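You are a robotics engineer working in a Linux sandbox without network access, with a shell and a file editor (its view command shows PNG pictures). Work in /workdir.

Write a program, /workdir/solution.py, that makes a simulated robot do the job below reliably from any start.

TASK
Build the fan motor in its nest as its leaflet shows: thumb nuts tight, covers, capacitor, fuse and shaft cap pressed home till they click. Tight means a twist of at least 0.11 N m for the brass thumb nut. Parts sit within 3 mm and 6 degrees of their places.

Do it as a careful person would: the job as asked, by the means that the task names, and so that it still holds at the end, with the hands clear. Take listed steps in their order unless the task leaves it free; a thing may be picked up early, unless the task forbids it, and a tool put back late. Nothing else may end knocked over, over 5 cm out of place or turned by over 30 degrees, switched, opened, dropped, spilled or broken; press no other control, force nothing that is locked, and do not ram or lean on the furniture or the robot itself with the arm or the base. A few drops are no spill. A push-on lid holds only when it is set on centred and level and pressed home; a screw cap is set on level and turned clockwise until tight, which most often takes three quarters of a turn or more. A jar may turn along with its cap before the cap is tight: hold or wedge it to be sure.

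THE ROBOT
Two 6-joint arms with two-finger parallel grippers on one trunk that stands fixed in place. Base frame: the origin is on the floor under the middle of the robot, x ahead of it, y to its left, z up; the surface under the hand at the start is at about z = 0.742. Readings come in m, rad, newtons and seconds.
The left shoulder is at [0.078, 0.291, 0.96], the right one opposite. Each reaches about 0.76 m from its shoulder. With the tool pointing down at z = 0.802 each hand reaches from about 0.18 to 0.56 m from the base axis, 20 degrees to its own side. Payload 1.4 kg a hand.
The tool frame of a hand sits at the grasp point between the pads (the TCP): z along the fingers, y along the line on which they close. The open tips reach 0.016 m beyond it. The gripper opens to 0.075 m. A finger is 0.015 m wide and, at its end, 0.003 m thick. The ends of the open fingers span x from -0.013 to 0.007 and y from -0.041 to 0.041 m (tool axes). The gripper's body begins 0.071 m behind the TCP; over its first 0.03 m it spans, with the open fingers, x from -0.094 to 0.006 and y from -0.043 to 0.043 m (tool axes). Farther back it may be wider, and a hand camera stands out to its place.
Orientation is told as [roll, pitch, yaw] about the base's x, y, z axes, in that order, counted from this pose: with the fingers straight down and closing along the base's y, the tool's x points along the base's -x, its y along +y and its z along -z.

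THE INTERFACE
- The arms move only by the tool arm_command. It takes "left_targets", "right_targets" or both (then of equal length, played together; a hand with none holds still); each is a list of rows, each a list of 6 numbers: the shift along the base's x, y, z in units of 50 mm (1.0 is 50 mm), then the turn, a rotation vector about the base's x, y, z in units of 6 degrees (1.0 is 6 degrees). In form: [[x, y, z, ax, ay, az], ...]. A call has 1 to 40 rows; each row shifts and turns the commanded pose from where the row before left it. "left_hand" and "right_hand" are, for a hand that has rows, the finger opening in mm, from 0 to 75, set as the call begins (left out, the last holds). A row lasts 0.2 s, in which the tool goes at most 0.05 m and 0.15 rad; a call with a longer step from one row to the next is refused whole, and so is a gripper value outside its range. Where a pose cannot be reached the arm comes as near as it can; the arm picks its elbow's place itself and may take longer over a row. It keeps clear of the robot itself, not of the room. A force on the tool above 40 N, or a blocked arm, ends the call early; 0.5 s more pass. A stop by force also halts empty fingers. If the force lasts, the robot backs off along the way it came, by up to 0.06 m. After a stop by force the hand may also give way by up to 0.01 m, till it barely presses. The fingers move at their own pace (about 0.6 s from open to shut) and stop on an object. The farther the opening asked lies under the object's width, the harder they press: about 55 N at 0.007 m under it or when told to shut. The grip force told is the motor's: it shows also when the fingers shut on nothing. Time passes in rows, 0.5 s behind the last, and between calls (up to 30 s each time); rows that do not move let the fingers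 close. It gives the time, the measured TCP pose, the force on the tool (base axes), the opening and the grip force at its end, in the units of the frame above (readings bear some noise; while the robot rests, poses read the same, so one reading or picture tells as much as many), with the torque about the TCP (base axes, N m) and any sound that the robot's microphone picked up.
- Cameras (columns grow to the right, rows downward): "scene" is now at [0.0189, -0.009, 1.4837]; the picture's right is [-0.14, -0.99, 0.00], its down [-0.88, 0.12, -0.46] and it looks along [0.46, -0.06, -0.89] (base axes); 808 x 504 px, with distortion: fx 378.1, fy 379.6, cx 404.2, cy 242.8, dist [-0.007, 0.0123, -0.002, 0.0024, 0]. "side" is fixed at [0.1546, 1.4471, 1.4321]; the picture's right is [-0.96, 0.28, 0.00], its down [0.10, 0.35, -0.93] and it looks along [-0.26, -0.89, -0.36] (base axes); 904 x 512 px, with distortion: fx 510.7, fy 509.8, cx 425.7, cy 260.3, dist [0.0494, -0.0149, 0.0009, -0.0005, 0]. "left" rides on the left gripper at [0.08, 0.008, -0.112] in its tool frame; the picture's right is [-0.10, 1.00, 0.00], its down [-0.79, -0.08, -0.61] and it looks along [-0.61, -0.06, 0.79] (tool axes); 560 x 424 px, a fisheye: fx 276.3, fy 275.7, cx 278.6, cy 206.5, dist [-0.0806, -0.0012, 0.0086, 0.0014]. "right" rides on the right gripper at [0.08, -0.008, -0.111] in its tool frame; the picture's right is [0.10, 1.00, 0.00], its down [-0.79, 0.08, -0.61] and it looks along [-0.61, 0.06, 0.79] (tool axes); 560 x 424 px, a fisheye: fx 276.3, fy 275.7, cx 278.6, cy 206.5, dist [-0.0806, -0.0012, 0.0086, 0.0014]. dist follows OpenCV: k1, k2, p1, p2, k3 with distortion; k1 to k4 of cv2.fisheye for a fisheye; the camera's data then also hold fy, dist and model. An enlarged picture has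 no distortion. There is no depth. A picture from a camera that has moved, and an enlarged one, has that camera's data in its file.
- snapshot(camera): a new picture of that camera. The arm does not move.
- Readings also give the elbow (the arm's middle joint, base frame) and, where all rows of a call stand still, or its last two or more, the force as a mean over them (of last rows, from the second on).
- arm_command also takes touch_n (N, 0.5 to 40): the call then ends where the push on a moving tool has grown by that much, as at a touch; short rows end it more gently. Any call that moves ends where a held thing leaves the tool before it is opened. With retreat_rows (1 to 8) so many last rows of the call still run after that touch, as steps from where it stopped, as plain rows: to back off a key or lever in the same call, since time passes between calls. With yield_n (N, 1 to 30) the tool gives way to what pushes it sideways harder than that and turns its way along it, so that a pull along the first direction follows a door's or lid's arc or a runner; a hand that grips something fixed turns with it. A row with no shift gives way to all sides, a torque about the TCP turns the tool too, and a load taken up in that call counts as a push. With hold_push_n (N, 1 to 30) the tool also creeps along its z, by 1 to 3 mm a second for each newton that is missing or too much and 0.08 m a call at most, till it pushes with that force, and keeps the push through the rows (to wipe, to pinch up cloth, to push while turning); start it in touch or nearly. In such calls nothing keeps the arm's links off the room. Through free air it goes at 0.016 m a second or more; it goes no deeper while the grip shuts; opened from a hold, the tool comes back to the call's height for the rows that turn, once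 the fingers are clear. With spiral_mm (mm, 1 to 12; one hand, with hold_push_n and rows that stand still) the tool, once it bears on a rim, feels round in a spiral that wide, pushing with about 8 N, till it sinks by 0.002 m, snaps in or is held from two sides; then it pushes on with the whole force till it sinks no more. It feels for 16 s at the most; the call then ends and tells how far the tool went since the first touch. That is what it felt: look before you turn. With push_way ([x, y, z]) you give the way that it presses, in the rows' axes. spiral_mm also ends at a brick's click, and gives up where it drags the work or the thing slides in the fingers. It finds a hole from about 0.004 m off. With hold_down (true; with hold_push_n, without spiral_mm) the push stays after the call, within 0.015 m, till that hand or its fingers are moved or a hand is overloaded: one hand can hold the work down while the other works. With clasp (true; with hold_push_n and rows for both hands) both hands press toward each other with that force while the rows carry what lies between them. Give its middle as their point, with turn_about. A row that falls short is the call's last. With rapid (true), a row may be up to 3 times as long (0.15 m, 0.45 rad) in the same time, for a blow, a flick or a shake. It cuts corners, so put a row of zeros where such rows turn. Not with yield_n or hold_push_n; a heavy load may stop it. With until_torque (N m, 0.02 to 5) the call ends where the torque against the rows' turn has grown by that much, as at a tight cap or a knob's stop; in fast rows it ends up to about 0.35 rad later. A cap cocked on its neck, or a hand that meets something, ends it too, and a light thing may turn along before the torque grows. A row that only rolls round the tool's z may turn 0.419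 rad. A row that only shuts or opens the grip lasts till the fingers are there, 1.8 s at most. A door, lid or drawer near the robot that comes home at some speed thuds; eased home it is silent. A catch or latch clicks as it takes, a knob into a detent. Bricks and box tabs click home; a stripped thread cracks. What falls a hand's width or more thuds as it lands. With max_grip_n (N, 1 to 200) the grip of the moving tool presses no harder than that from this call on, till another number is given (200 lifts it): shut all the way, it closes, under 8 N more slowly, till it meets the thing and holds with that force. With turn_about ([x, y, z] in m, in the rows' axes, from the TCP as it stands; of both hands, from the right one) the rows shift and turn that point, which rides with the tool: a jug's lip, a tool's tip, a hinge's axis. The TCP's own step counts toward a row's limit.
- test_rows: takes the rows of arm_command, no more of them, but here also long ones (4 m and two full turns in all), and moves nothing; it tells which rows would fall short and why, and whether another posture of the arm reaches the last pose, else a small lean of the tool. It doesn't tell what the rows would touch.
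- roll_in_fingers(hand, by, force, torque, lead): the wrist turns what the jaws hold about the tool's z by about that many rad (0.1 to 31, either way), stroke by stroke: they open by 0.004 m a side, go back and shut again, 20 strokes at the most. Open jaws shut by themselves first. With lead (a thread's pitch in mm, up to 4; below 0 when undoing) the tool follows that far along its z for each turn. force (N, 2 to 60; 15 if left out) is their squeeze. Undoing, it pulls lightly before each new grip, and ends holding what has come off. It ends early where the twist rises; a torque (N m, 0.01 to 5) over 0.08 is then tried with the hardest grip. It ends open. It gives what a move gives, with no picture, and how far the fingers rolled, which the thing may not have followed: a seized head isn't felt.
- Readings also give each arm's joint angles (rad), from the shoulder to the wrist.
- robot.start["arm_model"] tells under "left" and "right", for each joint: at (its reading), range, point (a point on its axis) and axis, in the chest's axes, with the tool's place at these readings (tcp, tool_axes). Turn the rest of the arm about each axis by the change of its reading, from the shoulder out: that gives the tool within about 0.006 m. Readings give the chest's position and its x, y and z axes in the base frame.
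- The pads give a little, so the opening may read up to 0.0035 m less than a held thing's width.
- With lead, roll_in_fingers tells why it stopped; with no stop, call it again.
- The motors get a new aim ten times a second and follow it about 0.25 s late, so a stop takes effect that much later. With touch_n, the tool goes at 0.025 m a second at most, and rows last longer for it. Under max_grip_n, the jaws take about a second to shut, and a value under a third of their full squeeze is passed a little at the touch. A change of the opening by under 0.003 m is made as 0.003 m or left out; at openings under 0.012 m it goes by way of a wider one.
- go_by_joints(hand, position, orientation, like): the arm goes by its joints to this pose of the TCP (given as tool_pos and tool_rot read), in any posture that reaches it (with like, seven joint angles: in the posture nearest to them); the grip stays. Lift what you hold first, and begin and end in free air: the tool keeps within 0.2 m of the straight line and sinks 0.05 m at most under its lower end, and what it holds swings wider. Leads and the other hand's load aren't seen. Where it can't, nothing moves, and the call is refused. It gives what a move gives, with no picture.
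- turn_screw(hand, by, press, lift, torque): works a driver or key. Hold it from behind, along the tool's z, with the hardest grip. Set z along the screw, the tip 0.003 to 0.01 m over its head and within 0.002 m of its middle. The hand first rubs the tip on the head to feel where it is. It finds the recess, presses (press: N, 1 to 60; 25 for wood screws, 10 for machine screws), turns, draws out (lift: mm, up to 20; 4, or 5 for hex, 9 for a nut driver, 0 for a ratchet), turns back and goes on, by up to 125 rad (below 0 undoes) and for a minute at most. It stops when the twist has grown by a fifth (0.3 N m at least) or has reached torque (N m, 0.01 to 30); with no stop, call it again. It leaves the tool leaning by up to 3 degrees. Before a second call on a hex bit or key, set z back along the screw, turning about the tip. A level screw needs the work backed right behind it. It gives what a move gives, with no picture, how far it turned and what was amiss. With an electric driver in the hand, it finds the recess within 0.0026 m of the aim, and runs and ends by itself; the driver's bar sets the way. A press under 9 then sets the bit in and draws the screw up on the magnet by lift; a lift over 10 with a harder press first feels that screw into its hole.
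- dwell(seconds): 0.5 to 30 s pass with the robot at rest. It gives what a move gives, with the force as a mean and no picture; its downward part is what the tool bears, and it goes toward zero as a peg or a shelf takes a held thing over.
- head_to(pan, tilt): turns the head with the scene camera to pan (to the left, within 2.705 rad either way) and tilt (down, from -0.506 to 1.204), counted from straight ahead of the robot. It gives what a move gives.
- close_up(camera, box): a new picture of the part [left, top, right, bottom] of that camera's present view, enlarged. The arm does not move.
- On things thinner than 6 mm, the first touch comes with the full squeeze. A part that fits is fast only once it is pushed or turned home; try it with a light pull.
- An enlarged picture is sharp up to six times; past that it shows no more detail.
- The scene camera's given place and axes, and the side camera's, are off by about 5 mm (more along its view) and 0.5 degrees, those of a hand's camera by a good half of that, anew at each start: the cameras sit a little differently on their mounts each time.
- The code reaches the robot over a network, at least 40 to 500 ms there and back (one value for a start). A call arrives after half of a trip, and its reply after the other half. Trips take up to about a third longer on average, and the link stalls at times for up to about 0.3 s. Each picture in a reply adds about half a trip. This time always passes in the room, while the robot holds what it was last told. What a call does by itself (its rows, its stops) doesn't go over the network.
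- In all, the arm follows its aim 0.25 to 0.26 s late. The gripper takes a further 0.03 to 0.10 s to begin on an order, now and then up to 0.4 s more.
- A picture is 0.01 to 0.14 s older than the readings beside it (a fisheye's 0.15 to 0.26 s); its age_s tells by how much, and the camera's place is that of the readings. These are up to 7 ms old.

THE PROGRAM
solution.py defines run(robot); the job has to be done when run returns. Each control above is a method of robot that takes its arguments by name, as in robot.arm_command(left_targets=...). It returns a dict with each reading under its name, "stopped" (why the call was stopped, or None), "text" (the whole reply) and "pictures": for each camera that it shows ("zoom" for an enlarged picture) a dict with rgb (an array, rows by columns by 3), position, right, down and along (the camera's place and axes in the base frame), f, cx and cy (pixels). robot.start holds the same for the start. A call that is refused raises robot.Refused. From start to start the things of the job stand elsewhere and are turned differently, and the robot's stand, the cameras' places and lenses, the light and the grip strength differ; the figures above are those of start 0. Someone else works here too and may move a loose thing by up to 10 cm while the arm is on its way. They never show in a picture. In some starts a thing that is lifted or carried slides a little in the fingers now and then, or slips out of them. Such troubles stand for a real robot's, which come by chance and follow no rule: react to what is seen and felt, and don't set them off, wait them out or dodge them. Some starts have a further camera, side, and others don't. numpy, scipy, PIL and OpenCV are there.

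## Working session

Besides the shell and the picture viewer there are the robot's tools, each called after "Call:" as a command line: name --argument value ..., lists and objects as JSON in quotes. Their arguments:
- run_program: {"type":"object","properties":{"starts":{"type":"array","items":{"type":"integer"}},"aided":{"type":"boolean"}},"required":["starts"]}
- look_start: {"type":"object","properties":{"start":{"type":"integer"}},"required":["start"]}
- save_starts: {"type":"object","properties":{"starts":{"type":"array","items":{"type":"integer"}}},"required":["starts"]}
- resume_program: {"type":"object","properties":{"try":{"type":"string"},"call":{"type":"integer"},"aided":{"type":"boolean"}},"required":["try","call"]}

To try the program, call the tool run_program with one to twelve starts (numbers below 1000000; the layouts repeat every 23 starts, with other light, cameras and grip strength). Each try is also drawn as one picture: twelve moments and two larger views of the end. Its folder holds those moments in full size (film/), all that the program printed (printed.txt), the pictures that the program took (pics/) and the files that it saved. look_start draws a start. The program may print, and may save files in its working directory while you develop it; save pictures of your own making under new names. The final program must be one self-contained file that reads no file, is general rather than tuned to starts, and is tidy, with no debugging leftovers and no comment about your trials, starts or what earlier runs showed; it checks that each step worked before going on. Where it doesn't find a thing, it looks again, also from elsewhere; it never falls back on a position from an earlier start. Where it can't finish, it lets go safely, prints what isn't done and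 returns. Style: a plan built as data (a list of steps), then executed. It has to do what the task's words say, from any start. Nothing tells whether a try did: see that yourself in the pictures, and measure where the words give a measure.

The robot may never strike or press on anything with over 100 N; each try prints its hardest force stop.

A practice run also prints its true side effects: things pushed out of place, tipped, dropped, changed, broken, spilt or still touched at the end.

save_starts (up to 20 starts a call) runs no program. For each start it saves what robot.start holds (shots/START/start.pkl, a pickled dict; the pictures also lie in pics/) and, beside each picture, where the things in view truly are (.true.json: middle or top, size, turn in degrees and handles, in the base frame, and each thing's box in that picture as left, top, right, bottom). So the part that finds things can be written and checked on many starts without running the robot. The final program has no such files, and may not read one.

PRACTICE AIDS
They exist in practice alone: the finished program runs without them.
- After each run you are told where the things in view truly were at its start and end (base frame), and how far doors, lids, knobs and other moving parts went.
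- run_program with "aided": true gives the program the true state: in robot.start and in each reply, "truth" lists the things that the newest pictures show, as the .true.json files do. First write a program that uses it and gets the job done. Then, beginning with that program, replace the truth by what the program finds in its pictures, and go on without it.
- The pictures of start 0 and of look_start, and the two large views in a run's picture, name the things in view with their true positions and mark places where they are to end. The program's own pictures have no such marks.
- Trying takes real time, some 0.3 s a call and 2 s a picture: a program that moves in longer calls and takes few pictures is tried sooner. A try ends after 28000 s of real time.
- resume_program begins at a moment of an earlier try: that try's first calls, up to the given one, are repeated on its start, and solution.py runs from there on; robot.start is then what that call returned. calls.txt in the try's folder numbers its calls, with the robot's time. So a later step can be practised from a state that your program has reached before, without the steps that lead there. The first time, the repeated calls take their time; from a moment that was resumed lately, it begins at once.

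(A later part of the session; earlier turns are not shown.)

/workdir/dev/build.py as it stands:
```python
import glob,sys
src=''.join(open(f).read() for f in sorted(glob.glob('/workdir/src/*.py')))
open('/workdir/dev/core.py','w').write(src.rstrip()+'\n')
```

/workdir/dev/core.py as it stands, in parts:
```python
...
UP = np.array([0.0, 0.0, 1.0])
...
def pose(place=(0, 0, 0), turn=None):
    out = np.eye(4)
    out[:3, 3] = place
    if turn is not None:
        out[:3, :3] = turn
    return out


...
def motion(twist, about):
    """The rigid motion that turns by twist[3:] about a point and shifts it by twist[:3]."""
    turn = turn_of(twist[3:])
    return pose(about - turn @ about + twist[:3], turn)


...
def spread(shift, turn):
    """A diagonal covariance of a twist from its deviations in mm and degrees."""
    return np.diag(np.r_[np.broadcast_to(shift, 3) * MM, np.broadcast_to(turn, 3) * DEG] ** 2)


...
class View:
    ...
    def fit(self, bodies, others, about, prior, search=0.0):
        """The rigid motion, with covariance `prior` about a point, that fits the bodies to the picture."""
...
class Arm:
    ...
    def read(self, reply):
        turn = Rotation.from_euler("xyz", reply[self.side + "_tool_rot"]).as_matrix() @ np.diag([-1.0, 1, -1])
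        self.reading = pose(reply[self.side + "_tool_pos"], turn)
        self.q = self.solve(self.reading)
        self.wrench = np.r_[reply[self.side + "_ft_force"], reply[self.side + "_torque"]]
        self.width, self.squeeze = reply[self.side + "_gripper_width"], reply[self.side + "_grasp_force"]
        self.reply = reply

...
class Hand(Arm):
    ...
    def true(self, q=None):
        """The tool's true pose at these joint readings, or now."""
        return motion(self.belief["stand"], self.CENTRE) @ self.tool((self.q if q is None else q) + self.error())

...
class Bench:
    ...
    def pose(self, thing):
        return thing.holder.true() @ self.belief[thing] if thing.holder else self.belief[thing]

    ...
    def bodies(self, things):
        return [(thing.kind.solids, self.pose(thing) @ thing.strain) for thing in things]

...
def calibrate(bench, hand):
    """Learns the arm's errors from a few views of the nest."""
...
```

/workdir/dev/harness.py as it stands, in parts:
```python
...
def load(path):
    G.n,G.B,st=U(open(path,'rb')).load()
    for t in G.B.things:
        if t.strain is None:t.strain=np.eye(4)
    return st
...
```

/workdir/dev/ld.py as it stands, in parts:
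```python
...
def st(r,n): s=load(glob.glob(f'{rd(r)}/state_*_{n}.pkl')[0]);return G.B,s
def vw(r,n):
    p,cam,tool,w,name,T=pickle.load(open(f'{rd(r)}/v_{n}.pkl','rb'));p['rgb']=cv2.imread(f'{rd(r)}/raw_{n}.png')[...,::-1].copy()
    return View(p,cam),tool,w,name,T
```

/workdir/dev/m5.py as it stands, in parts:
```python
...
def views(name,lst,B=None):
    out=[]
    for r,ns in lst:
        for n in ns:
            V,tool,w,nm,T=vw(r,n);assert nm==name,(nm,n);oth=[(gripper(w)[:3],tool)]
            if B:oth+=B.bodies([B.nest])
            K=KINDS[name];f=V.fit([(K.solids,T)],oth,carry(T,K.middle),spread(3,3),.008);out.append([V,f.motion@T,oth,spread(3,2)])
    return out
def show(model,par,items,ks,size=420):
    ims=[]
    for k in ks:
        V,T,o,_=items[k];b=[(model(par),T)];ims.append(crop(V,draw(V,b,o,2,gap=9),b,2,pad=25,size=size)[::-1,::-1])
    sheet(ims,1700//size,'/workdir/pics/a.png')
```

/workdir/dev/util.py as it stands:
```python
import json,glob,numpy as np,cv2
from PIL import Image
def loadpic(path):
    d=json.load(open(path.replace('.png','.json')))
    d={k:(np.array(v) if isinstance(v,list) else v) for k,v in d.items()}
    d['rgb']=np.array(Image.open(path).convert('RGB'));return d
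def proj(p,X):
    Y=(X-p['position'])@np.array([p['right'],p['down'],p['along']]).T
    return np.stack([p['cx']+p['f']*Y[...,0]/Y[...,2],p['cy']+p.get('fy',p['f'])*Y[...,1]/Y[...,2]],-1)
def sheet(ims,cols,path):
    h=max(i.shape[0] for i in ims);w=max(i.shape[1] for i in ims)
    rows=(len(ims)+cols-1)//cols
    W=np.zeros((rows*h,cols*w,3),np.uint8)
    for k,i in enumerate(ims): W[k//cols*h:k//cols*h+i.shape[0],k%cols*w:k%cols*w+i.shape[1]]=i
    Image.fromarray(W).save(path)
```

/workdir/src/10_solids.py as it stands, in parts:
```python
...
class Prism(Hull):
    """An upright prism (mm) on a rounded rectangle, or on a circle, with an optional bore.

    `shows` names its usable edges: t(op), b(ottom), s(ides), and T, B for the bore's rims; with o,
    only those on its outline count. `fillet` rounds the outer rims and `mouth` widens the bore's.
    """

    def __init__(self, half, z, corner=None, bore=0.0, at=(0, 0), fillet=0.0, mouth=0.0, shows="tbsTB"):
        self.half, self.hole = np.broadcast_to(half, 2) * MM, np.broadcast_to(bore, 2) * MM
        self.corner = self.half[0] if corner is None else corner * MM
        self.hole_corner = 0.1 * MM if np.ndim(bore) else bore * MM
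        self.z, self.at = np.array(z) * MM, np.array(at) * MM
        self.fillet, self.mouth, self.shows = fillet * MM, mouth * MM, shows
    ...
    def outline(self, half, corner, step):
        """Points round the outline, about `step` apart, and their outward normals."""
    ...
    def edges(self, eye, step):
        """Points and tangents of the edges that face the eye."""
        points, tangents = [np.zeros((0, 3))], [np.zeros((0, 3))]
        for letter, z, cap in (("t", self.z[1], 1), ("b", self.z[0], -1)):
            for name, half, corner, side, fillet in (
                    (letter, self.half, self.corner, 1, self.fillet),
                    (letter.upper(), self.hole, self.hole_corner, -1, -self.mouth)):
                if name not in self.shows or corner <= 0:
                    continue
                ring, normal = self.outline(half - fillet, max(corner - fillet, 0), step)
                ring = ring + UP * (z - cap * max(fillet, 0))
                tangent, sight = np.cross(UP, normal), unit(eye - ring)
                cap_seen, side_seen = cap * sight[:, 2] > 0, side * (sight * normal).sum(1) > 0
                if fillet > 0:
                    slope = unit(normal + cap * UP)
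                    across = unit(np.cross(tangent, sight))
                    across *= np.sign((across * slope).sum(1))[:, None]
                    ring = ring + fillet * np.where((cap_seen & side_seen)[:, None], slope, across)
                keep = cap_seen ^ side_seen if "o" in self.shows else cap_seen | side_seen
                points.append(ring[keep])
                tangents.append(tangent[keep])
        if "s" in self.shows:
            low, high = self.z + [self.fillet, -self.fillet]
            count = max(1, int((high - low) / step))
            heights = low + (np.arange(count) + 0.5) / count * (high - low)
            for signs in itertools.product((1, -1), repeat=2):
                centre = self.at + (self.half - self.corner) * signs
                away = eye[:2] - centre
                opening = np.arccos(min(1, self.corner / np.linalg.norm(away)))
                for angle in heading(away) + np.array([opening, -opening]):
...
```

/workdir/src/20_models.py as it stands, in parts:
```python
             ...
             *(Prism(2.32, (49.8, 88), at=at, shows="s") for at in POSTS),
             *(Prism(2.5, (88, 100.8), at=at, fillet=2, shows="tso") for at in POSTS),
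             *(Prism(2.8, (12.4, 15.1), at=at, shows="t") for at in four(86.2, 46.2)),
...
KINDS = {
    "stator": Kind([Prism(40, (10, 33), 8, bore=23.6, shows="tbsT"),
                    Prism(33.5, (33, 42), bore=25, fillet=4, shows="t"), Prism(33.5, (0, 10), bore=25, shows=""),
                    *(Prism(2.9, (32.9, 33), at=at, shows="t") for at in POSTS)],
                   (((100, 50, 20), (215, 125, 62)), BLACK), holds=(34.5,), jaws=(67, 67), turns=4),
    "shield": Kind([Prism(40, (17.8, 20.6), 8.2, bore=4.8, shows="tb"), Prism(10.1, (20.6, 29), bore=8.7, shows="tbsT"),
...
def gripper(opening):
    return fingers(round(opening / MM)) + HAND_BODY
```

```bash
cd /workdir; ls runs/ | tail -12; ls runs/015_start0 | head -100 | tr '\n' ' '; cat dev/v.py dev/m5.py dev/ld.py dev/l.sh; dev/l.sh 015_start0 106 140 TEXT | cut -c1-200
```

```text
008_start0
009_start1
009_start11
009_start12
009_start19
010_start0
011_start0
012_start0
013_start0
013_start3
014_start3
015_start0
calls.txt core_used.py film film.png log.txt look_105.jpg look_106.jpg look_111.jpg look_113.jpg look_115.jpg look_117.jpg look_119.jpg look_121.jpg look_128.jpg look_130.jpg look_131.jpg look_137.jpg look_138.jpg look_55.jpg look_62.jpg look_64.jpg look_65.jpg look_72.jpg look_73.jpg look_75.jpg look_77.jpg look_83.jpg look_85.jpg look_86.jpg look_93.jpg look_94.jpg look_96.jpg nudge.txt pics printed.txt raw_105.png raw_106.png raw_111.png raw_113.png raw_115.png raw_117.png raw_119.png raw_121.png raw_128.png raw_130.png raw_131.png raw_137.png raw_138.png raw_55.png raw_62.png raw_64.png raw_65.png raw_72.png raw_73.png raw_75.png raw_77.png raw_83.png raw_85.png raw_86.png raw_93.png raw_94.png raw_96.png solution.py state_f03_62.pkl state_f04_83.pkl state_f05_128.pkl state_s03_53.pkl state_s04_73.pkl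 state_s05_106.pkl v_105.pkl v_106.pkl v_111.pkl v_113.pkl v_115.pkl v_117.pkl v_119.pkl v_121.pkl v_128.pkl v_130.pkl v_131.pkl v_137.pkl v_138.pkl v_55.pkl v_62.pkl v_64.pkl v_65.pkl v_72.pkl v_73.pkl v_75.pkl v_77.pkl v_83.pkl v_85.pkl v_86.pkl v_93.pkl v_94.pkl v_96.pkl # contact sheet of look_N.jpg: v.py RUN n n n  (prefix r for raw)
import sys,cv2,glob,numpy as np
d=glob.glob(f'/workdir/runs/{sys.argv[1]}*')[0];S=int(sys.argv[2]);ims=[]
for n in sys.argv[3:]:
    if n[0]=='r':im=(255*(cv2.imread(f'{d}/raw_{n[1:]}.png')[::-1,::-1]/255.)**.75).astype(np.uint8)
    else:im=cv2.imread(f'{d}/look_{n}.jpg')
    im=cv2.resize(im,(S,S),interpolation=cv2.INTER_AREA);cv2.putText(im,n,(4,16),0,.55,(0,255,255),2);ims.append(im)
c=min(len(ims),1700//S)
while len(ims)%c:ims.append(ims[0]*0)
cv2.imwrite('/workdir/pics/a.png',np.vstack([np.hstack(ims[k:k+c]) for k in range(0,len(ims),c)]))
exec(open('/workdir/dev/ld.py').read())
from calib import calibrate,draw,crop
def views(name,lst,B=None):
    out=[]
    for r,ns in lst:
        for n in ns:
            V,tool,w,nm,T=vw(r,n);assert nm==name,(nm,n);oth=[(gripper(w)[:3],tool)]
            if B:oth+=B.bodies([B.nest])
            K=KINDS[name];f=V.fit([(K.solids,T)],oth,carry(T,K.middle),spread(3,3),.008);out.append([V,f.motion@T,oth,spread(3,2)])
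    return out
def show(model,par,items,ks,size=420):
    ims=[]
    for k in ks:
        V,T,o,_=items[k];b=[(model(par),T)];ims.append(crop(V,draw(V,b,o,2,gap=9),b,2,pad=25,size=size)[::-1,::-1])
    sheet(ims,1700//size,'/workdir/pics/a.png')
import sys,os,glob;sys.path.insert(0,'/workdir/dev')
os.makedirs('/tmp/ld',exist_ok=True);os.chdir('/tmp/ld')
from harness import *
from util import sheet
def rd(r): return glob.glob(f'/workdir/runs/{r}*')[0]
def st(r,n): s=load(glob.glob(f'{rd(r)}/state_*_{n}.pkl')[0]);return G.B,s
def vw(r,n):
    p,cam,tool,w,name,T=pickle.load(open(f'{rd(r)}/v_{n}.pkl','rb'));p['rgb']=cv2.imread(f'{rd(r)}/raw_{n}.png')[...,::-1].copy()
    return View(p,cam),tool,w,name,T
#!/bin/bash
# l.sh RUN from to [grep -v pattern]
awk -v a=$2 -v b=$3 '$1+0>=a && $1+0<=b && $1~/^[0-9]+$/' /workdir/runs/$1*/log.txt | grep -Ev "${4:-zzzz}" | sed -E 's/^([0-9]+) [0-9]+s +/\1 /; s/ +/ /g; s/\[ /[/g; s/ \]/]/g; s/-0\. /0 /g; s/-0\.\]/0]/g; s/\. / /g; s/\.\]/]/g' | cut -c1-150
106 see black cover ok sup 0.64 n290 d [0.1 -0.3 -1.7] [-0.7 -1.3 0] at [0.2 0.1 13.2] tilt [-1.2 -0.6] yaw 45.0
106 ==== STEP 5 spacer
106 PLAN spacer right pitch 20>20 final True cost 3.1 open 30 goal at [0 0 36.6] tilt [0 0] yaw 0.0
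107 r calibrate.settle 14 tcp [102.7 -511.9 999.2] F [-0.4 0.3 -0.1] w75.1 g0
108 mount True 0.94 [-0.6 -0.2 -1 -5.9 -0.9 4.3]
109 l travel.park 37 tcp [107.1 531.4 1000.8] F [0.3 1 -0.2] w26.1 g0
110 r travel.settle 36 tcp [365.1 -64.2 881.9] F [-0.5 -0.1 0.7] w49.9 g0
111 see nest ok sup 0.86 n500 d [-14.3 3.7 -1.9] [-0.3 -0.2 1.2] 
112 r travel.settle 26 tcp [338.6 42.6 812.4] F [0.9 0.7 -0.2] w49.9 g0
113 see nest ok sup 0.87 n311 d [1.6 3.5 1] [0.3 0.1 -0.2] 
114 r travel.settle 38 tcp [465.3 -81.1 824.8] F [0.3 0.6 0.2] w49.9 g0
115 see nest ok sup 0.86 n521 d [-1.1 -0.8 -1.1] [-0.3 -0.2 0.1] 
115 offsets right [-27 3.4 -10.4 6.8 5.1 10.6] trim [-1 0.7 -14 4.5 1.9 -0.5]
115 PLAN spacer right pitch 20>20 final True cost 3.1 open 30 goal at [0 0 36.6] tilt [0 0] yaw 0.0
116 r travel.settle 28 tcp [450.8 -121.7 797.1] F [-0.2 0.5 -0.3] w29.9 g0
117 see spacer ok sup 0.80 n141 d [0.7 2.8 -0.9] [0.6 -1.2 0] at [130.1 14.2 -0.1] tilt [0.3 -0.7] yaw 89.7
118 r take.settle 14 tcp [448.7 -120.9 795.9] F [-2.1 -0.7 0.2] w29.9 g0
119 see spacer ok sup 0.78 n127 d [1.2 -0.3 -1.5] [0.2 -0.2 0] at [130.3 14.5 -0.1] tilt [0.4 -0.8] yaw 89.8
120 r take.settle 14 tcp [446.6 -121.7 795.3] F [0.7 -0.2 0] w29.9 g0
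121 see spacer ok sup 0.80 n145 d [-0.5 2.2 -0.8] [0.1 -0.1 0.1] at [129.7 14.2 -0.1] tilt [0.5 -0.9] yaw 89.7
122 r take.glide 10 tcp [457.7 -115.3 767.4] F [0.6 -1 1.2] w29.9 g0
123 r home_in.nudge 2 tcp [457.8 -113.8 766] F [-1.8 0.7 0.1] w29.9 g0
124 r home_in.nudge 2 tcp [456.7 -114.4 760.5] F [-1.2 -1 1.1] w29.9 g0
125 r home_in.nudge 2 tcp [455 -116.1 761.3] F [-0.3 0.2 -1] w29.9 g0
126 r take.grip 2 tcp [455 -116.4 761.1] F [0.8 0.2 -0.9] w14.8 g55
127 r take.settle 18 at [130 13.9 34.6] tilt [0.4 -0.8] yaw 89.7 F [-2 -0.4 0.4] w14.8 g55
128 see spacer ok sup 0.61 n133 d [2.9 2 -1] [-0.1 -0.4 0] at [128.8 15.7 34.6] tilt [0.3 -1.3] yaw 89.7
129 r travel.settle 27 at [-0.2 0.5 50.8] tilt [0 -0.2] yaw 90.0 F [-0.6 -0.3 -0.5] w14.8 g55
130 see nest ok sup 0.88 n428 d [-0.1 -0.6 1.6] [-0.3 -0.1 -0.1] 
131 see spacer ok sup 0.61 n126 d [1.2 0.8 -1.2] [-0.2 0 0] at [-1 1 48.8] tilt [0.1 -0.1] yaw 90.0
131 see nest ok sup 0.88 n242 d [-0.1 0.2 -0.1] [0 0 -0.1] 
132 r lower.rub 18 at [1.1 -2.3 37.2] tilt [-0.4 0.6] yaw 90.3 F [0.7 0 1.1] w14.8 g55
133 r fit_part.let_go 2 tcp [435.1 10.4 799.8] F [1.4 0.9 0] w14.8 g55
134 r let_go.grip 2 tcp [435 10.4 799.7] F [0.5 0.6 -0.4] w22.9 g0
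135 r let_go.glide 5 tcp [432.9 8.6 810.1] F [-0.3 -1.4 -0.9] w22.9 g0
136 r fit_part.settle 14 tcp [433.2 9.2 810] F [-1.5 -0.4 -0.9] w22.9 g0
137 see nest ok sup 0.86 n419 d [-0.7 -0.2 0.2] [-0.1 0.1 0.1] 
138 see spacer NO sup 0.29 n138 d [-1.8 -0.2 -0.8] [2.5 2.4 0] at [0 0 36.6] tilt [0 0] yaw 90.0
138 see spacer NO sup 0.39 n155 d [-3.7 -1.5 1.6] [-1.5 11.4 0.1] at [0 0 36.6] tilt [0 0] yaw 90.0
138 Traceback (most recent call last):
```

```bash
cd /workdir; python dev/v.py 015_start0 500 106 128 131 r131 138 r138
```

```text
(no output)
```

View /workdir/pics/a.png

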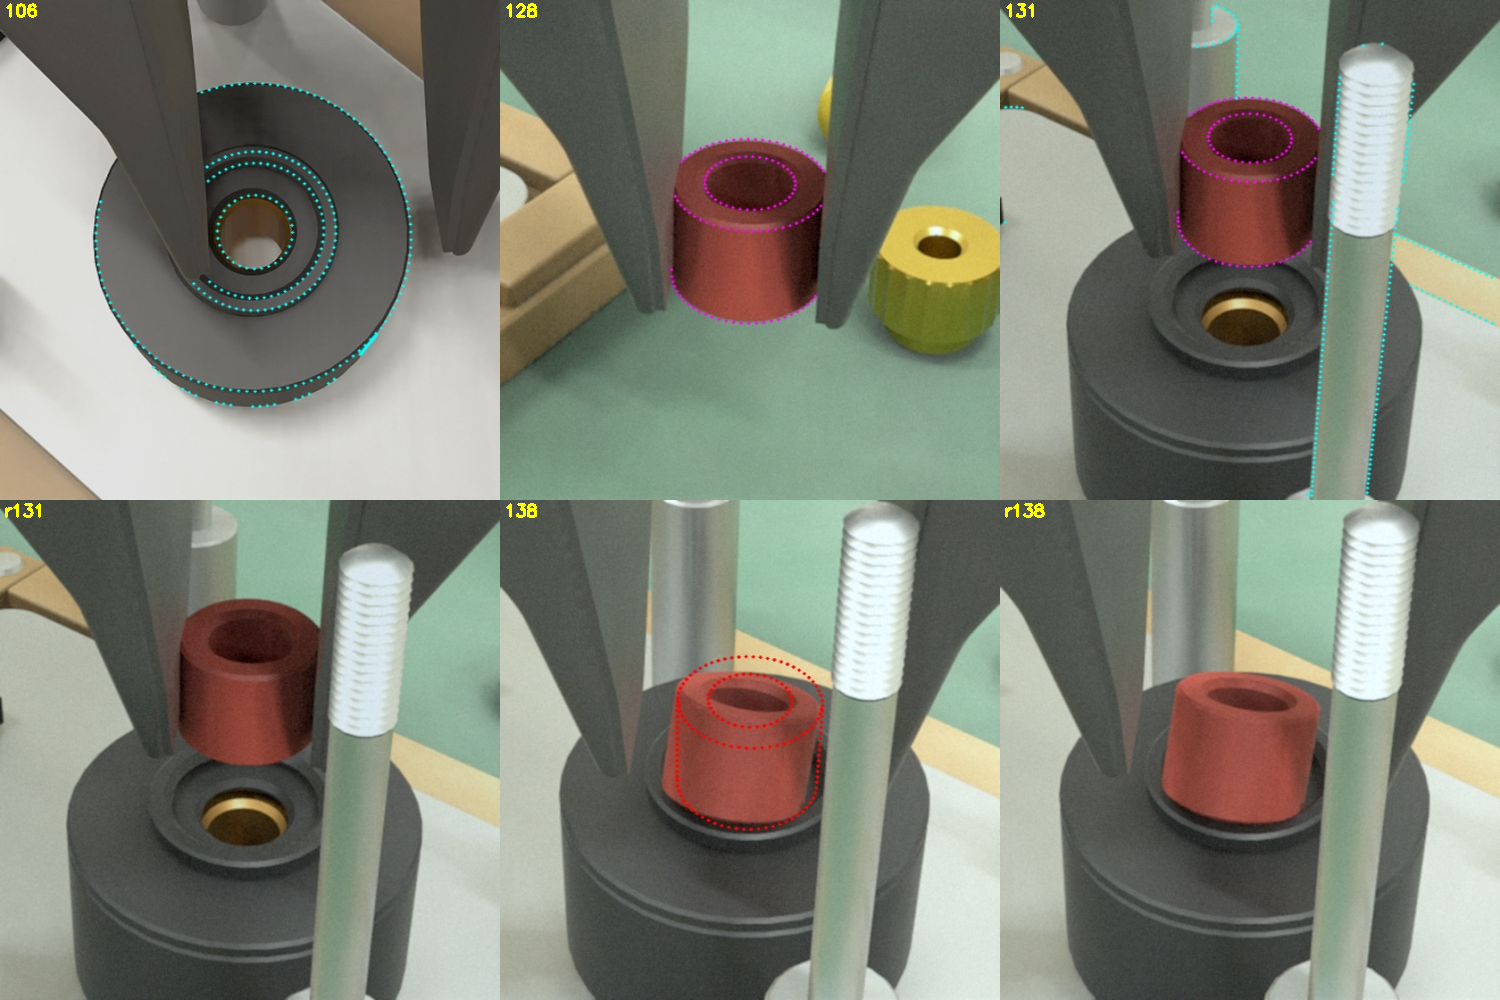

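```bash
cd /workdir; cat dev/calib.py; ls dev; grep "see " runs/015_start0/log.txt | grep -v nest | cut -c1-150
```

```text
import sys;sys.path.insert(0,'/workdir/dev')
from util import *
from core import *
import pickle
from scipy.spatial import cKDTree
np.set_printoptions(precision=4,suppress=True,linewidth=170)
def cam(p): 
    R=np.array([p['right'],p['down'],p['along']]).T;u,s,v=np.linalg.svd(R);return pose(p['position'],u@v)
def draw(V,bodies,others=(),k=1,gap=7,col=(255,0,255),im=None):
    if im is None: im=cv2.resize((255*(V.rgb/255.)**.7).astype(np.uint8),None,fx=k,fy=k,interpolation=cv2.INTER_CUBIC)
    P,T=V.edges(bodies,others,gap)
    for u in (V.project(P)+.5)*k-.5: cv2.circle(im,tuple(int(round(x*16)) for x in u),16 if k>1 else 10,col,-1,cv2.LINE_AA,4)
    return im
def crop(V,im,bodies,k,pad=12,size=None):
    P,_=V.edges(bodies);u=V.project(P);a=np.maximum(u.min(0)-pad,0)*k;b=(u.max(0)+pad)*k
    c=im[int(a[1]):int(b[1]),int(a[0]):int(b[0])]
    if size: s=size/max(c.shape[:2]);c=cv2.resize(c,None,fx=s,fy=s,interpolation=cv2.INTER_AREA if s<1 else cv2.INTER_CUBIC)
    return c
def calibrate(model,par,free,items,iters=(2.5,1.8,1.3,1,1,1),sig=1.0):
    """items: [View,T,others,prior]"""
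    par=dict(par);par0=dict(par)
    for width in iters:
        n=len(free);H=np.eye(n)/sig**2;g=np.array([(par0[k]-par[k]) for k in free])/sig**2;sup=[]
        S=model(par);SP=[model({**par,k:par[k]+.01}) for k in free]
        for it in items:
            V,T,oth,prior=it;ab=T[:3,3]
            f=V.settle([(S,T)],oth,ab,prior,np.zeros(6),(width,width));T=it[1]=f.motion@T;sup.append(f.support)
            P,Tn=V.edges([(S,T)],oth,5)
            if len(P)<10:continue
            u,nr=V.normals(P,Tn);off,w=V.crossings(u,nr,int(3*width)+2)
            m=w*np.exp(-.5*(off/width)**2);tot=m.sum(1);tr=tot/(tot+.15);aim=(m*off).sum(1)/np.maximum(tot,1e-9)
            J=[]
            for S2 in SP:
                eye=carry(inverse(T),V.eye)
                Q=np.vstack([carry(T,s2.edges(eye,5*max(np.linalg.norm(s.middle-eye),.05)/V.f)[0]) for s,s2 in zip(S,S2)])
                d,i=cKDTree(Q).query(P);J.append(np.where(d<5e-5,((V.project(Q[i])-u)*nr).sum(1)/.01,0))
            for j in range(6):
                e=np.zeros(6);e[j]=1e-6;J.append(((V.project(carry(motion(e,ab),P))-u)*nr).sum(1)/1e-6)
            J=np.array(J).T;A=J.T@(J*tr[:,None]);b=J.T@(tr*aim);A[n:,n:]+=np.linalg.inv(prior)*10
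            X=np.linalg.solve(A[n:,n:],np.c_[A[n:,:n],b[n:]])
            H+=A[:n,:n]-A[:n,n:]@X[:,:n];g+=b[:n]-A[:n,n:]@X[:,n]
        d=np.linalg.solve(H,g)
        for k,x in zip(free,d):par[k]+=x*1.2
    sd=np.sqrt(np.diag(np.linalg.inv(H)))
    print(' '.join(f'{k}={par[k]:.2f}({s:.2f})' for k,s in zip(free,sd)));print('support',np.round(sup,2))
    return par
FING=[(4.5,0,16),(-5,0,16),(4.5,2,16),(-5,2,16),(-19,0,0),(-19,7,0),(4.5,7,0),(4.5,0,-65),(4.5,29,-65),(4.5,27,-48),(-66,0,-42),(-66,26,-42),(-90,0,-65),(-90,29,-65)]
def gripper(op,fat=0):
    return [Hull([(x+np.sign(x)*fat,s*(y+op/2+(fat if y else -fat)),z+(fat if z>0 else 0)) for x,y,z in FING]) for s in(1,-1)]+[Hull([(x,y,z) for x in(-94,8) for y in(-50,50) for z in(-64,-90)])]
def tool(p,h):
    r=p['r'];return pose(r[h+'_tool_pos'],Rotation.from_euler('xyz',r[h+'_tool_rot']).as_matrix()@np.diag([-1.,1,-1]))
__pycache__
a1.py
a2.py
a3.py
b1.py
build.py
c1.py
c2.py
c3.py
c4.py
calib.py
core.py
e1.py
e2.pkl
e2.py
e3.py
e4.py
e5.py
f1.py
f2.py
g1.py
harness.py
kin0.py
l.sh
ld.py
m1.py
m2.py
m3.py
m4.py
m5.py
mock0.py
nest.pkl
ortho.py
p1.py
p2.py
p3.py
reach.py
util.py
v.py
x0.py
xc.py
55 111s    see felt ring ok sup 0.98 n220 d [-0.9  0.9  1. ] [-0.3  0.4  0. ] at [-151.8 -114.4    0.1] tilt [-0.2  0.2] yaw 89.8
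62 122s    see felt ring ok sup 0.51 n308 d [0.  0.1 0.7] [-1.8  1.4 -3.2] at [-153.2 -114.6   34.2] tilt [-2.   1.8] yaw 86.7
65 130s    see felt ring ok sup 0.51 n309 d [-0.   0.1  0.1] [ 0.  -0.2 -0.8] at [-2.2 -2.3 42. ] tilt [0.2 0.3] yaw 29.2
73 146s    see felt ring ok sup 0.97 n263 d [ 0.3  0.  -0.1] [-0.4  0.3  0. ] at [ 0.   0.2 12.9] tilt [-0.4  0.3] yaw 30.0
75 159s    see black cover ok sup 0.71 n240 d [0.9 1.4 0.5] [-1.  -0.3 -0.1] at [ -73.5 -132.3    0. ] tilt [-0.5 -0.1] yaw 89.6
77 162s    see black cover ok sup 0.69 n242 d [-0.1 -0.3 -0.4] [-0.6  0.  -0. ] at [ -74.2 -132.7    0. ] tilt [-0.9 -0. ] yaw 89.6
83 173s    see black cover ok sup 0.65 n356 d [ 0.  -1.2  0.8] [ 0.6  0.6 -0. ] at [ -71.  -130.5   35.4] tilt [-0.4  0.4] yaw 89.7
86 181s    see black cover ok sup 0.60 n340 d [0.  0.  0.2] [ 0.2 -0.   0. ] at [-0.3  0.3 41.2] tilt [0. 0.] yaw 45.1
86 181s    see felt ring NO sup 0.00 n0 d [0. 0. 0.] [0. 0. 0.] at [ 0.   0.2 12.9] tilt [-0.4  0.3] yaw 30.0
94 198s    see black cover ok sup 0.66 n350 d [-0.1  0.3  2.3] [-0.6  0.6 -0. ] at [-0.2 -0.2 15. ] tilt [-0.6  0.6] yaw 45.0
96 202s    see black cover ok sup 0.87 n70 d [-0.1  0.1 -0.3] [ 0. -0.  0.] at [-0.2 -0.3 14.8] tilt [-0.5  0.7] yaw 45.0
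106 218s    see black cover ok sup 0.64 n290 d [ 0.1 -0.3 -1.7] [-0.7 -1.3  0. ] at [ 0.2  0.1 13.2] tilt [-1.2 -0.6] yaw 45.0
117 260s    see spacer ok sup 0.80 n141 d [ 0.7  2.8 -0.9] [ 0.6 -1.2  0. ] at [130.1  14.2  -0.1] tilt [ 0.3 -0.7] yaw 89.7
119 263s    see spacer ok sup 0.78 n127 d [ 1.2 -0.3 -1.5] [ 0.2 -0.2 -0. ] at [130.3  14.5  -0.1] tilt [ 0.4 -0.8] yaw 89.8
121 267s    see spacer ok sup 0.80 n145 d [-0.5  2.2 -0.8] [ 0.1 -0.1  0.1] at [129.7  14.2  -0.1] tilt [ 0.5 -0.9] yaw 89.7
128 278s    see spacer ok sup 0.61 n133 d [ 2.9  2.  -1. ] [-0.1 -0.4 -0. ] at [128.8  15.7  34.6] tilt [ 0.3 -1.3] yaw 89.7
131 284s    see spacer ok sup 0.61 n126 d [ 1.2  0.8 -1.2] [-0.2 -0.   0. ] at [-1.   1.  48.8] tilt [ 0.1 -0.1] yaw 90.0
138 296s    see spacer NO sup 0.29 n138 d [-1.8 -0.2 -0.8] [2.5 2.4 0. ] at [-0.  -0.  36.6] tilt [ 0. -0.] yaw 90.0
138 296s    see spacer NO sup 0.39 n155 d [-3.7 -1.5  1.6] [-1.5 11.4  0.1] at [-0.  -0.  36.6] tilt [ 0. -0.] yaw 90.0
```

```bash
cd /workdir; python dev/v.py 015_start0 560 r75 r83 r86 r94 r96 r106
```

```text
(no output)
```

View /workdir/pics/a.png

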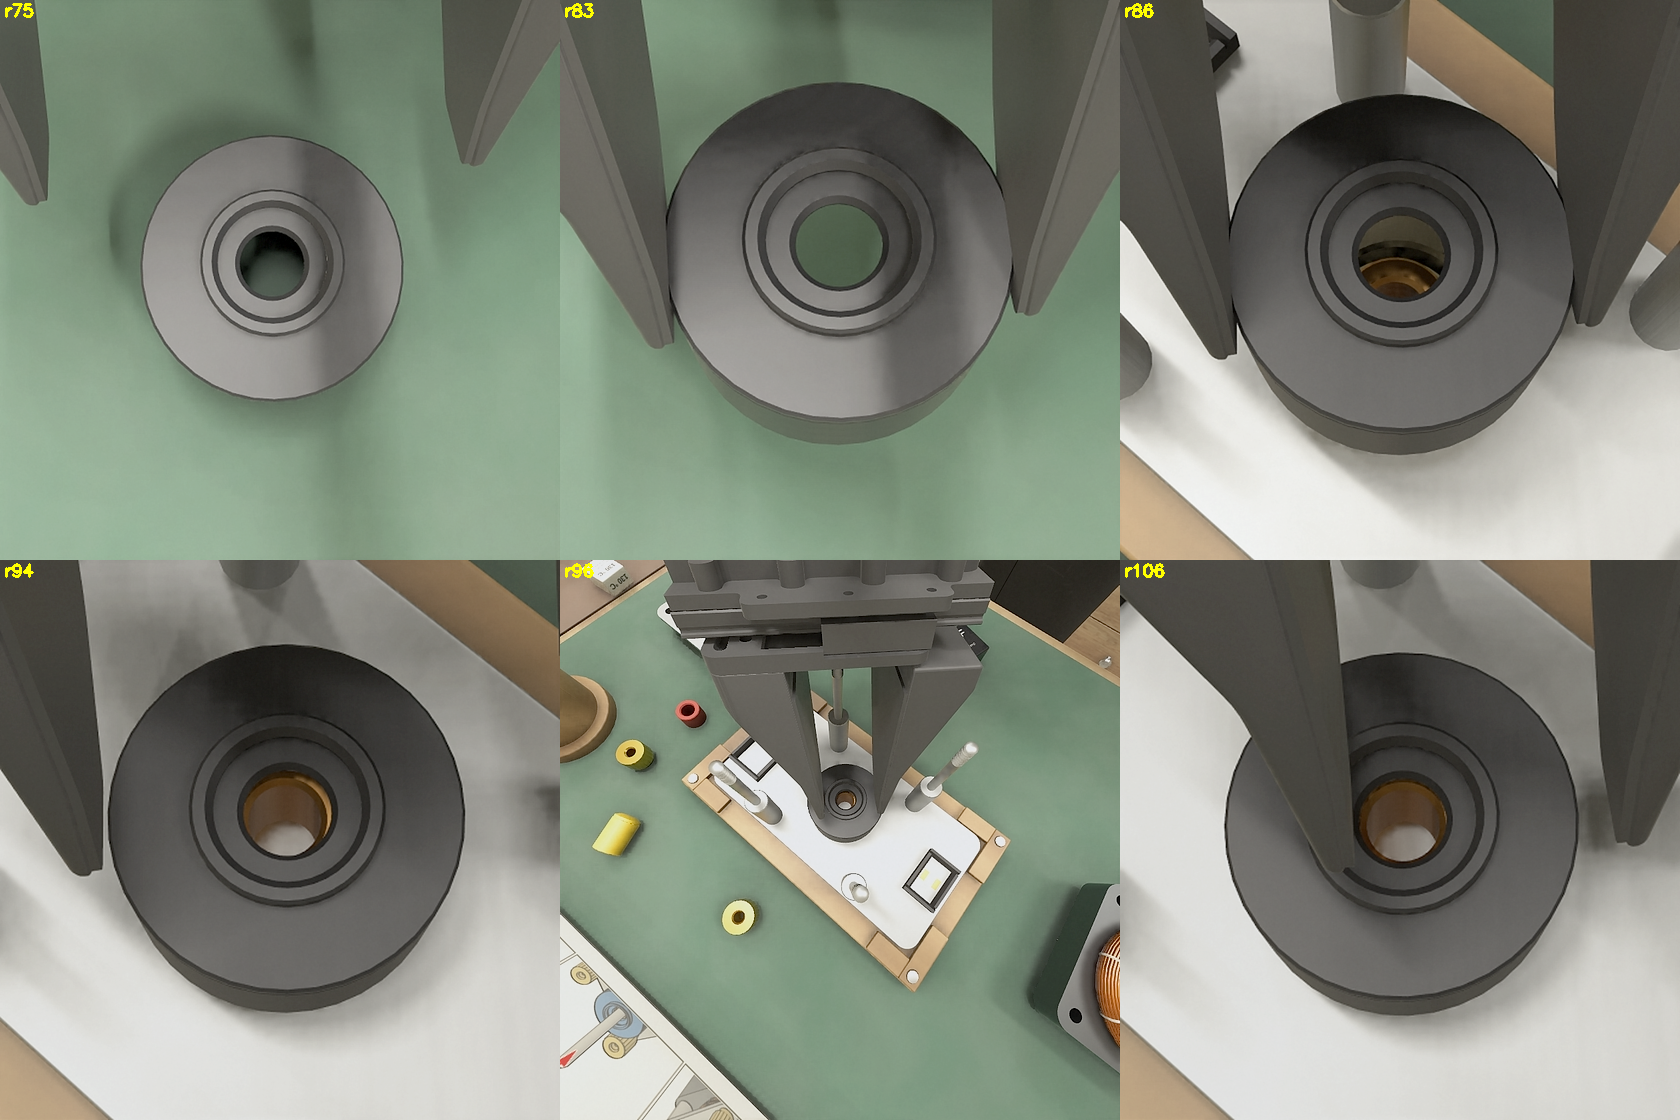

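```bash
cd /workdir; cp -r src /tmp/src_ctx3; python - <<'E'
import re
p='src/10_solids.py';s=open(p).read()
a=s.index('        for letter, z, cap in (("t"');b=s.index('        if "s" in self.shows:')
s=s[:a]+'''        for letter, z, cap in (("t", self.z[1], 1), ("b", self.z[0], -1)):
            for name, half, corner, side, bevel in ((letter, self.half, self.corner, 1, self.bevel),
                                                    (letter.upper(), self.hole, self.hole_corner, -1, self.mouth)):
                if name not in self.shows or corner <= 0:
                    continue
                ring, normal = self.outline(half, corner, step)
                ring, wall = ring + UP * z, side * normal
                sight = eye - ring
                flat, steep, slant = cap * sight[:, 2] > 0, (sight * wall).sum(1) > 0, (sight * (wall + cap * UP)).sum(1) > 0
                rims = [(ring - bevel * wall, flat, slant), (ring - bevel * cap * UP, slant, steep)] if bevel else [(ring, flat, steep)]
                for rim, one, other in rims:
                    keep = one ^ other if "o" in self.shows else one | other
                    points.append(rim[keep])
                    tangents.append(np.cross(UP, normal[keep]))
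'''+s[b:]
s=s.replace('`fillet` rounds the outer rims and `mouth` widens the bore\'s.','`bevel` breaks the outer rims and `mouth` the bore\'s.').replace('fillet','bevel')
open(p,'w').write(s)
p='src/20_models.py';s=open(p).read()
s=s.replace('fillet=2,','fillet=1.2,').replace('fillet=4, shows="t"','fillet=2.3, shows="to"').replace('fillet','bevel')
open(p,'w').write(s)
E
python dev/build.py
cat > /tmp/c.py <<'E'
exec(open('/workdir/dev/m5.py').read())
B,_=st('015_start0',106)
def cov(p): return [Prism(p['r'],(0,p['h']),bore=p['b'],bevel=p['c'],mouth=p['m'],shows='tbsT'),Prism(p['R'],(p['h']-.5,p['H']),bore=p['B'],bevel=p['c2'],mouth=p['M'],shows='tT')]
par=dict(r=21,h=23,b=5,c=.5,m=.9,R=11.3,H=25,B=8.6,c2=.5,M=.9)
it=views('black cover',[('015_start0',[75,77,83,86,94,106])],B)
t=next(t for t in B.things if t.name=='black cover')
for n in (131,138):
    V,tool,w,nm,T=vw('015_start0',n);oth=[(gripper(w)[:3],tool),(KINDS['spacer'].solids,T)]+B.bodies([B.nest]);T=B.pose(t)
    f=V.fit([(cov(par),T)],oth,T[:3,3],spread(3,2),.008);it.append([V,f.motion@T,oth,spread(3,2)])
par=calibrate(cov,par,[k for k in par if k!='r'],it)
show(cov,par,it,[0,2,4,6,7,5],560)
def sp(p): return [Prism(p['r'],(0,p['h']),bore=p['b'],bevel=p['c'],mouth=p['m'],shows='tbsT')]
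par=dict(r=8,h=12,b=4.4,c=.5,m=.5)
it=views('spacer',[('015_start0',[117,119,121,128,131])],B)
par=calibrate(sp,par,['h','b','c','m'],it)
E
python /tmp/c.py
```

```text
h=21.88(0.07) b=5.21(0.01) c=-0.29(0.03) m=0.81(0.01) R=11.17(0.01) H=24.20(0.05) B=8.78(0.01) c2=-0.12(0.02) M=0.97(0.01)
support [0.96 0.97 0.91 0.92 0.88 0.89 0.41 0.68]
h=11.95(0.03) b=4.54(0.01) c=0.41(0.01) m=0.80(0.01)
support [0.82 0.83 0.85 0.73 0.68]
```

View /workdir/pics/a.png

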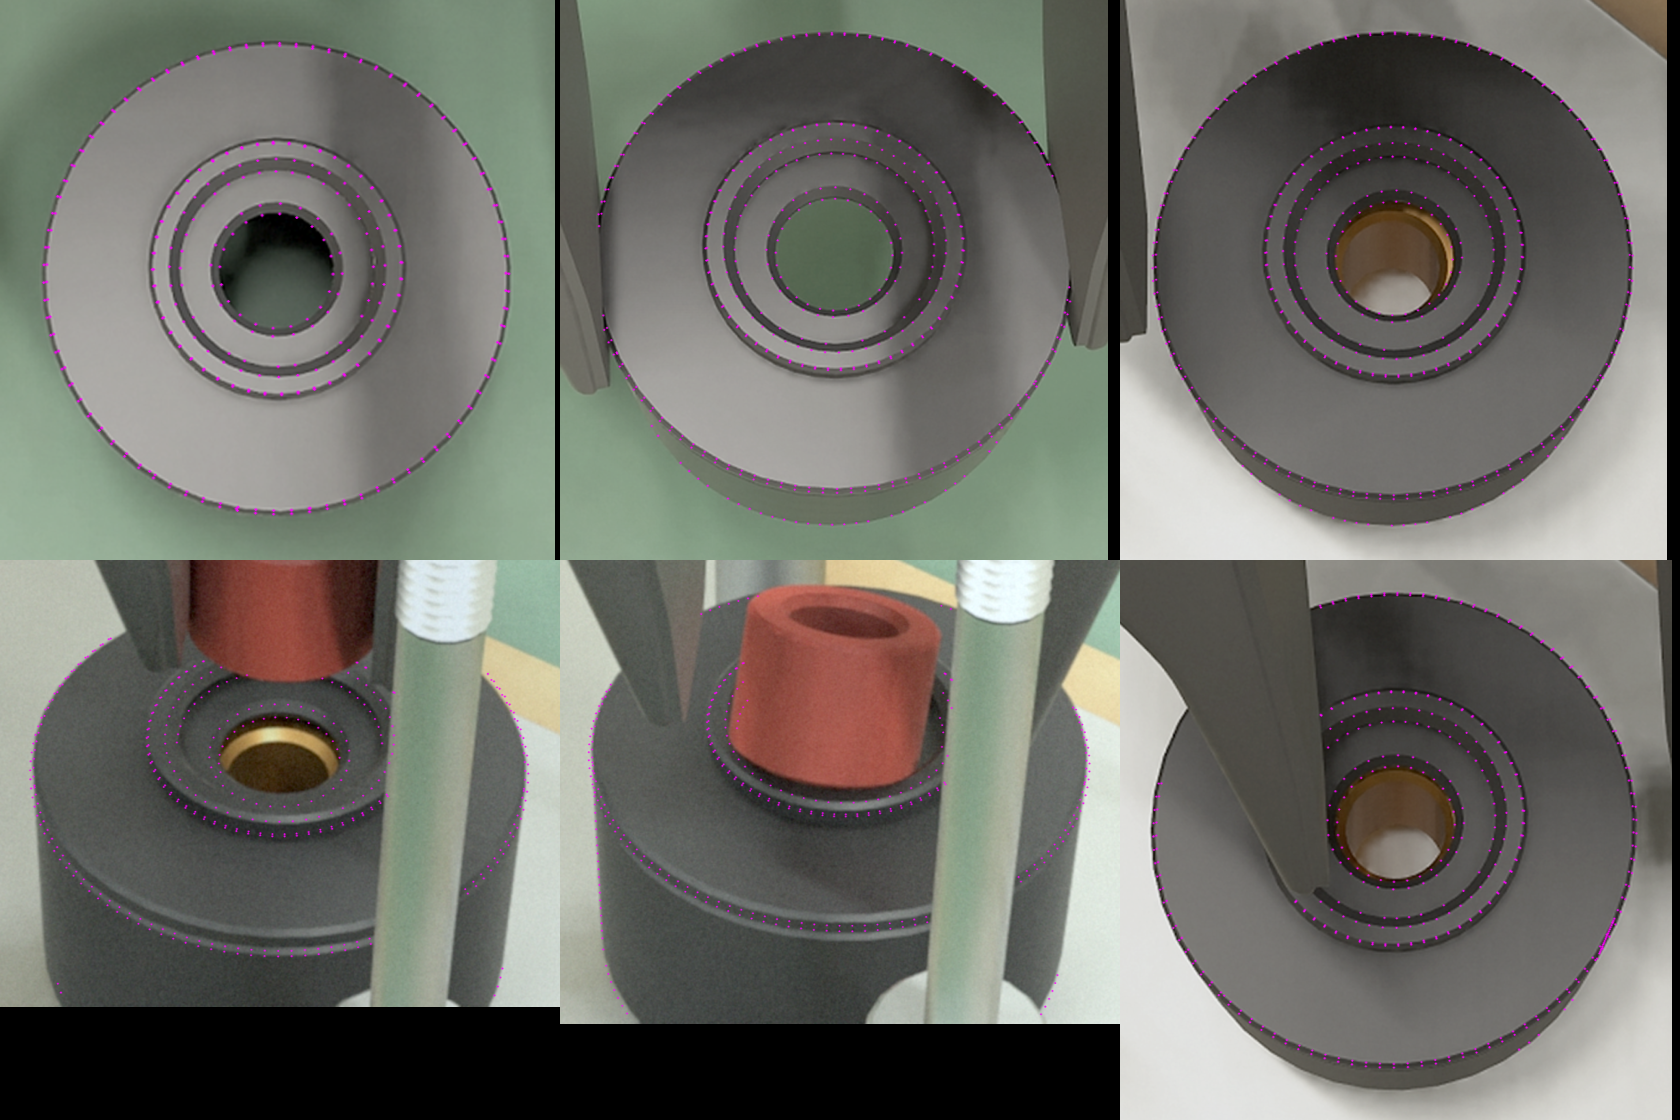

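```bash
cd /workdir; python - <<'E'
import json,glob
f=glob.glob('shots/0/pics/*scene*.true.json')[0]
d=json.load(open(f))
for t in (d if isinstance(d,list) else d['things']): print({k:v for k,v in t.items() if k not in('box',)})
E
sed -i "s/par=dict(r=21,h=23.*/par=dict(r=21,h=23.5,b=5,c=.4,m=.8,R=11.3,H=26,B=8.6,c2=.4,M=.8)/; s/\[k for k in par if k!='r'\]/['h','b','R','H','B']/" /tmp/c.py; python /tmp/c.py
```

```text
{'name': 'stator', 'centre': [0.415, 0.197, 0.763], 'size': [0.08, 0.08, 0.042], 'yaw': 93.0, 'tilt': 0, 'foot_top_z': [0.742, 0.784]}
{'name': 'rotor', 'centre': [0.228, -0.089, 0.809], 'size': [0.045, 0.045, 0.135], 'yaw': 179.0, 'tilt': 0, 'foot_top_z': [0.742, 0.877]}
{'name': 'front motor shield', 'centre': [0.378, -0.149, 0.756], 'size': [0.08, 0.08, 0.029], 'yaw': -91.0, 'tilt': 0, 'foot_top_z': [0.742, 0.771]}
{'name': 'bronze bush', 'centre': [0.33, 0.227, 0.752], 'size': [0.016, 0.016, 0.02], 'yaw': -24.0, 'tilt': 0, 'foot_top_z': [0.742, 0.762]}
{'name': 'felt ring', 'centre': [0.327, 0.165, 0.75], 'size': [0.036, 0.036, 0.016], 'yaw': 34.0, 'tilt': 0, 'foot_top_z': [0.742, 0.758]}
{'name': 'red spacer', 'centre': [0.456, -0.113, 0.748], 'size': [0.016, 0.016, 0.012], 'yaw': -16.0, 'tilt': 0, 'foot_top_z': [0.742, 0.754]}
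{'name': 'bronze bush', 'centre': [0.535, 0.214, 0.752], 'size': [0.016, 0.016, 0.02], 'yaw': -158.0, 'tilt': 0, 'foot_top_z': [0.742, 0.762]}
{'name': 'felt ring', 'centre': [0.258, 0.174, 0.75], 'size': [0.036, 0.036, 0.016], 'yaw': -10.0, 'tilt': 0, 'foot_top_z': [0.742, 0.758]}
{'name': 'red spacer', 'centre': [0.49, 0.253, 0.748], 'size': [0.016, 0.016, 0.012], 'yaw': -175.0, 'tilt': 0, 'foot_top_z': [0.742, 0.754]}
{'name': 'brass thumb nut', 'centre': [0.524, 0.01, 0.749], 'size': [0.018, 0.018, 0.014], 'yaw': 156.0, 'tilt': 0, 'foot_top_z': [0.742, 0.756]}
{'name': 'brass thumb nut', 'centre': [0.532, -0.271, 0.749], 'size': [0.018, 0.018, 0.014], 'yaw': -44.0, 'tilt': 0, 'foot_top_z': [0.742, 0.756]}
{'name': 'brass thumb nut', 'centre': [0.5, -0.114, 0.749], 'size': [0.018, 0.018, 0.014], 'yaw': 82.0, 'tilt': 0, 'foot_top_z': [0.742, 0.756]}
{'name': 'brass thumb nut', 'centre': [0.311, -0.07, 0.749], 'size': [0.018, 0.018, 0.014], 'yaw': 128.0, 'tilt': 0, 'foot_top_z': [0.742, 0.756]}
{'name': 'black bearing cover', 'centre': [0.31, 0.086, 0.754], 'size': [0.042, 0.042, 0.025], 'yaw': -167.0, 'tilt': 0, 'foot_top_z': [0.742, 0.767]}
{'name': 'blue bearing cover', 'centre': [0.259, -0.18, 0.754], 'size': [0.042, 0.042, 0.025], 'yaw': 12.0, 'tilt': 0, 'foot_top_z': [0.742, 0.767]}
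{'name': 'black capacitor', 'centre': [0.289, 0.002, 0.751], 'size': [0.018, 0.038, 0.03], 'yaw': 65.0, 'tilt': 90, 'foot_top_z': [0.742, 0.76]}
h=22.29(0.11) b=5.13(0.01) R=11.42(0.00) H=24.60(0.11) B=8.72(0.00)
support [0.94 0.9  0.8  0.82 0.82 0.83 0.34 0.47]
h=11.95(0.03) b=4.54(0.01) c=0.41(0.01) m=0.80(0.01)
support [0.82 0.83 0.85 0.73 0.68]
```

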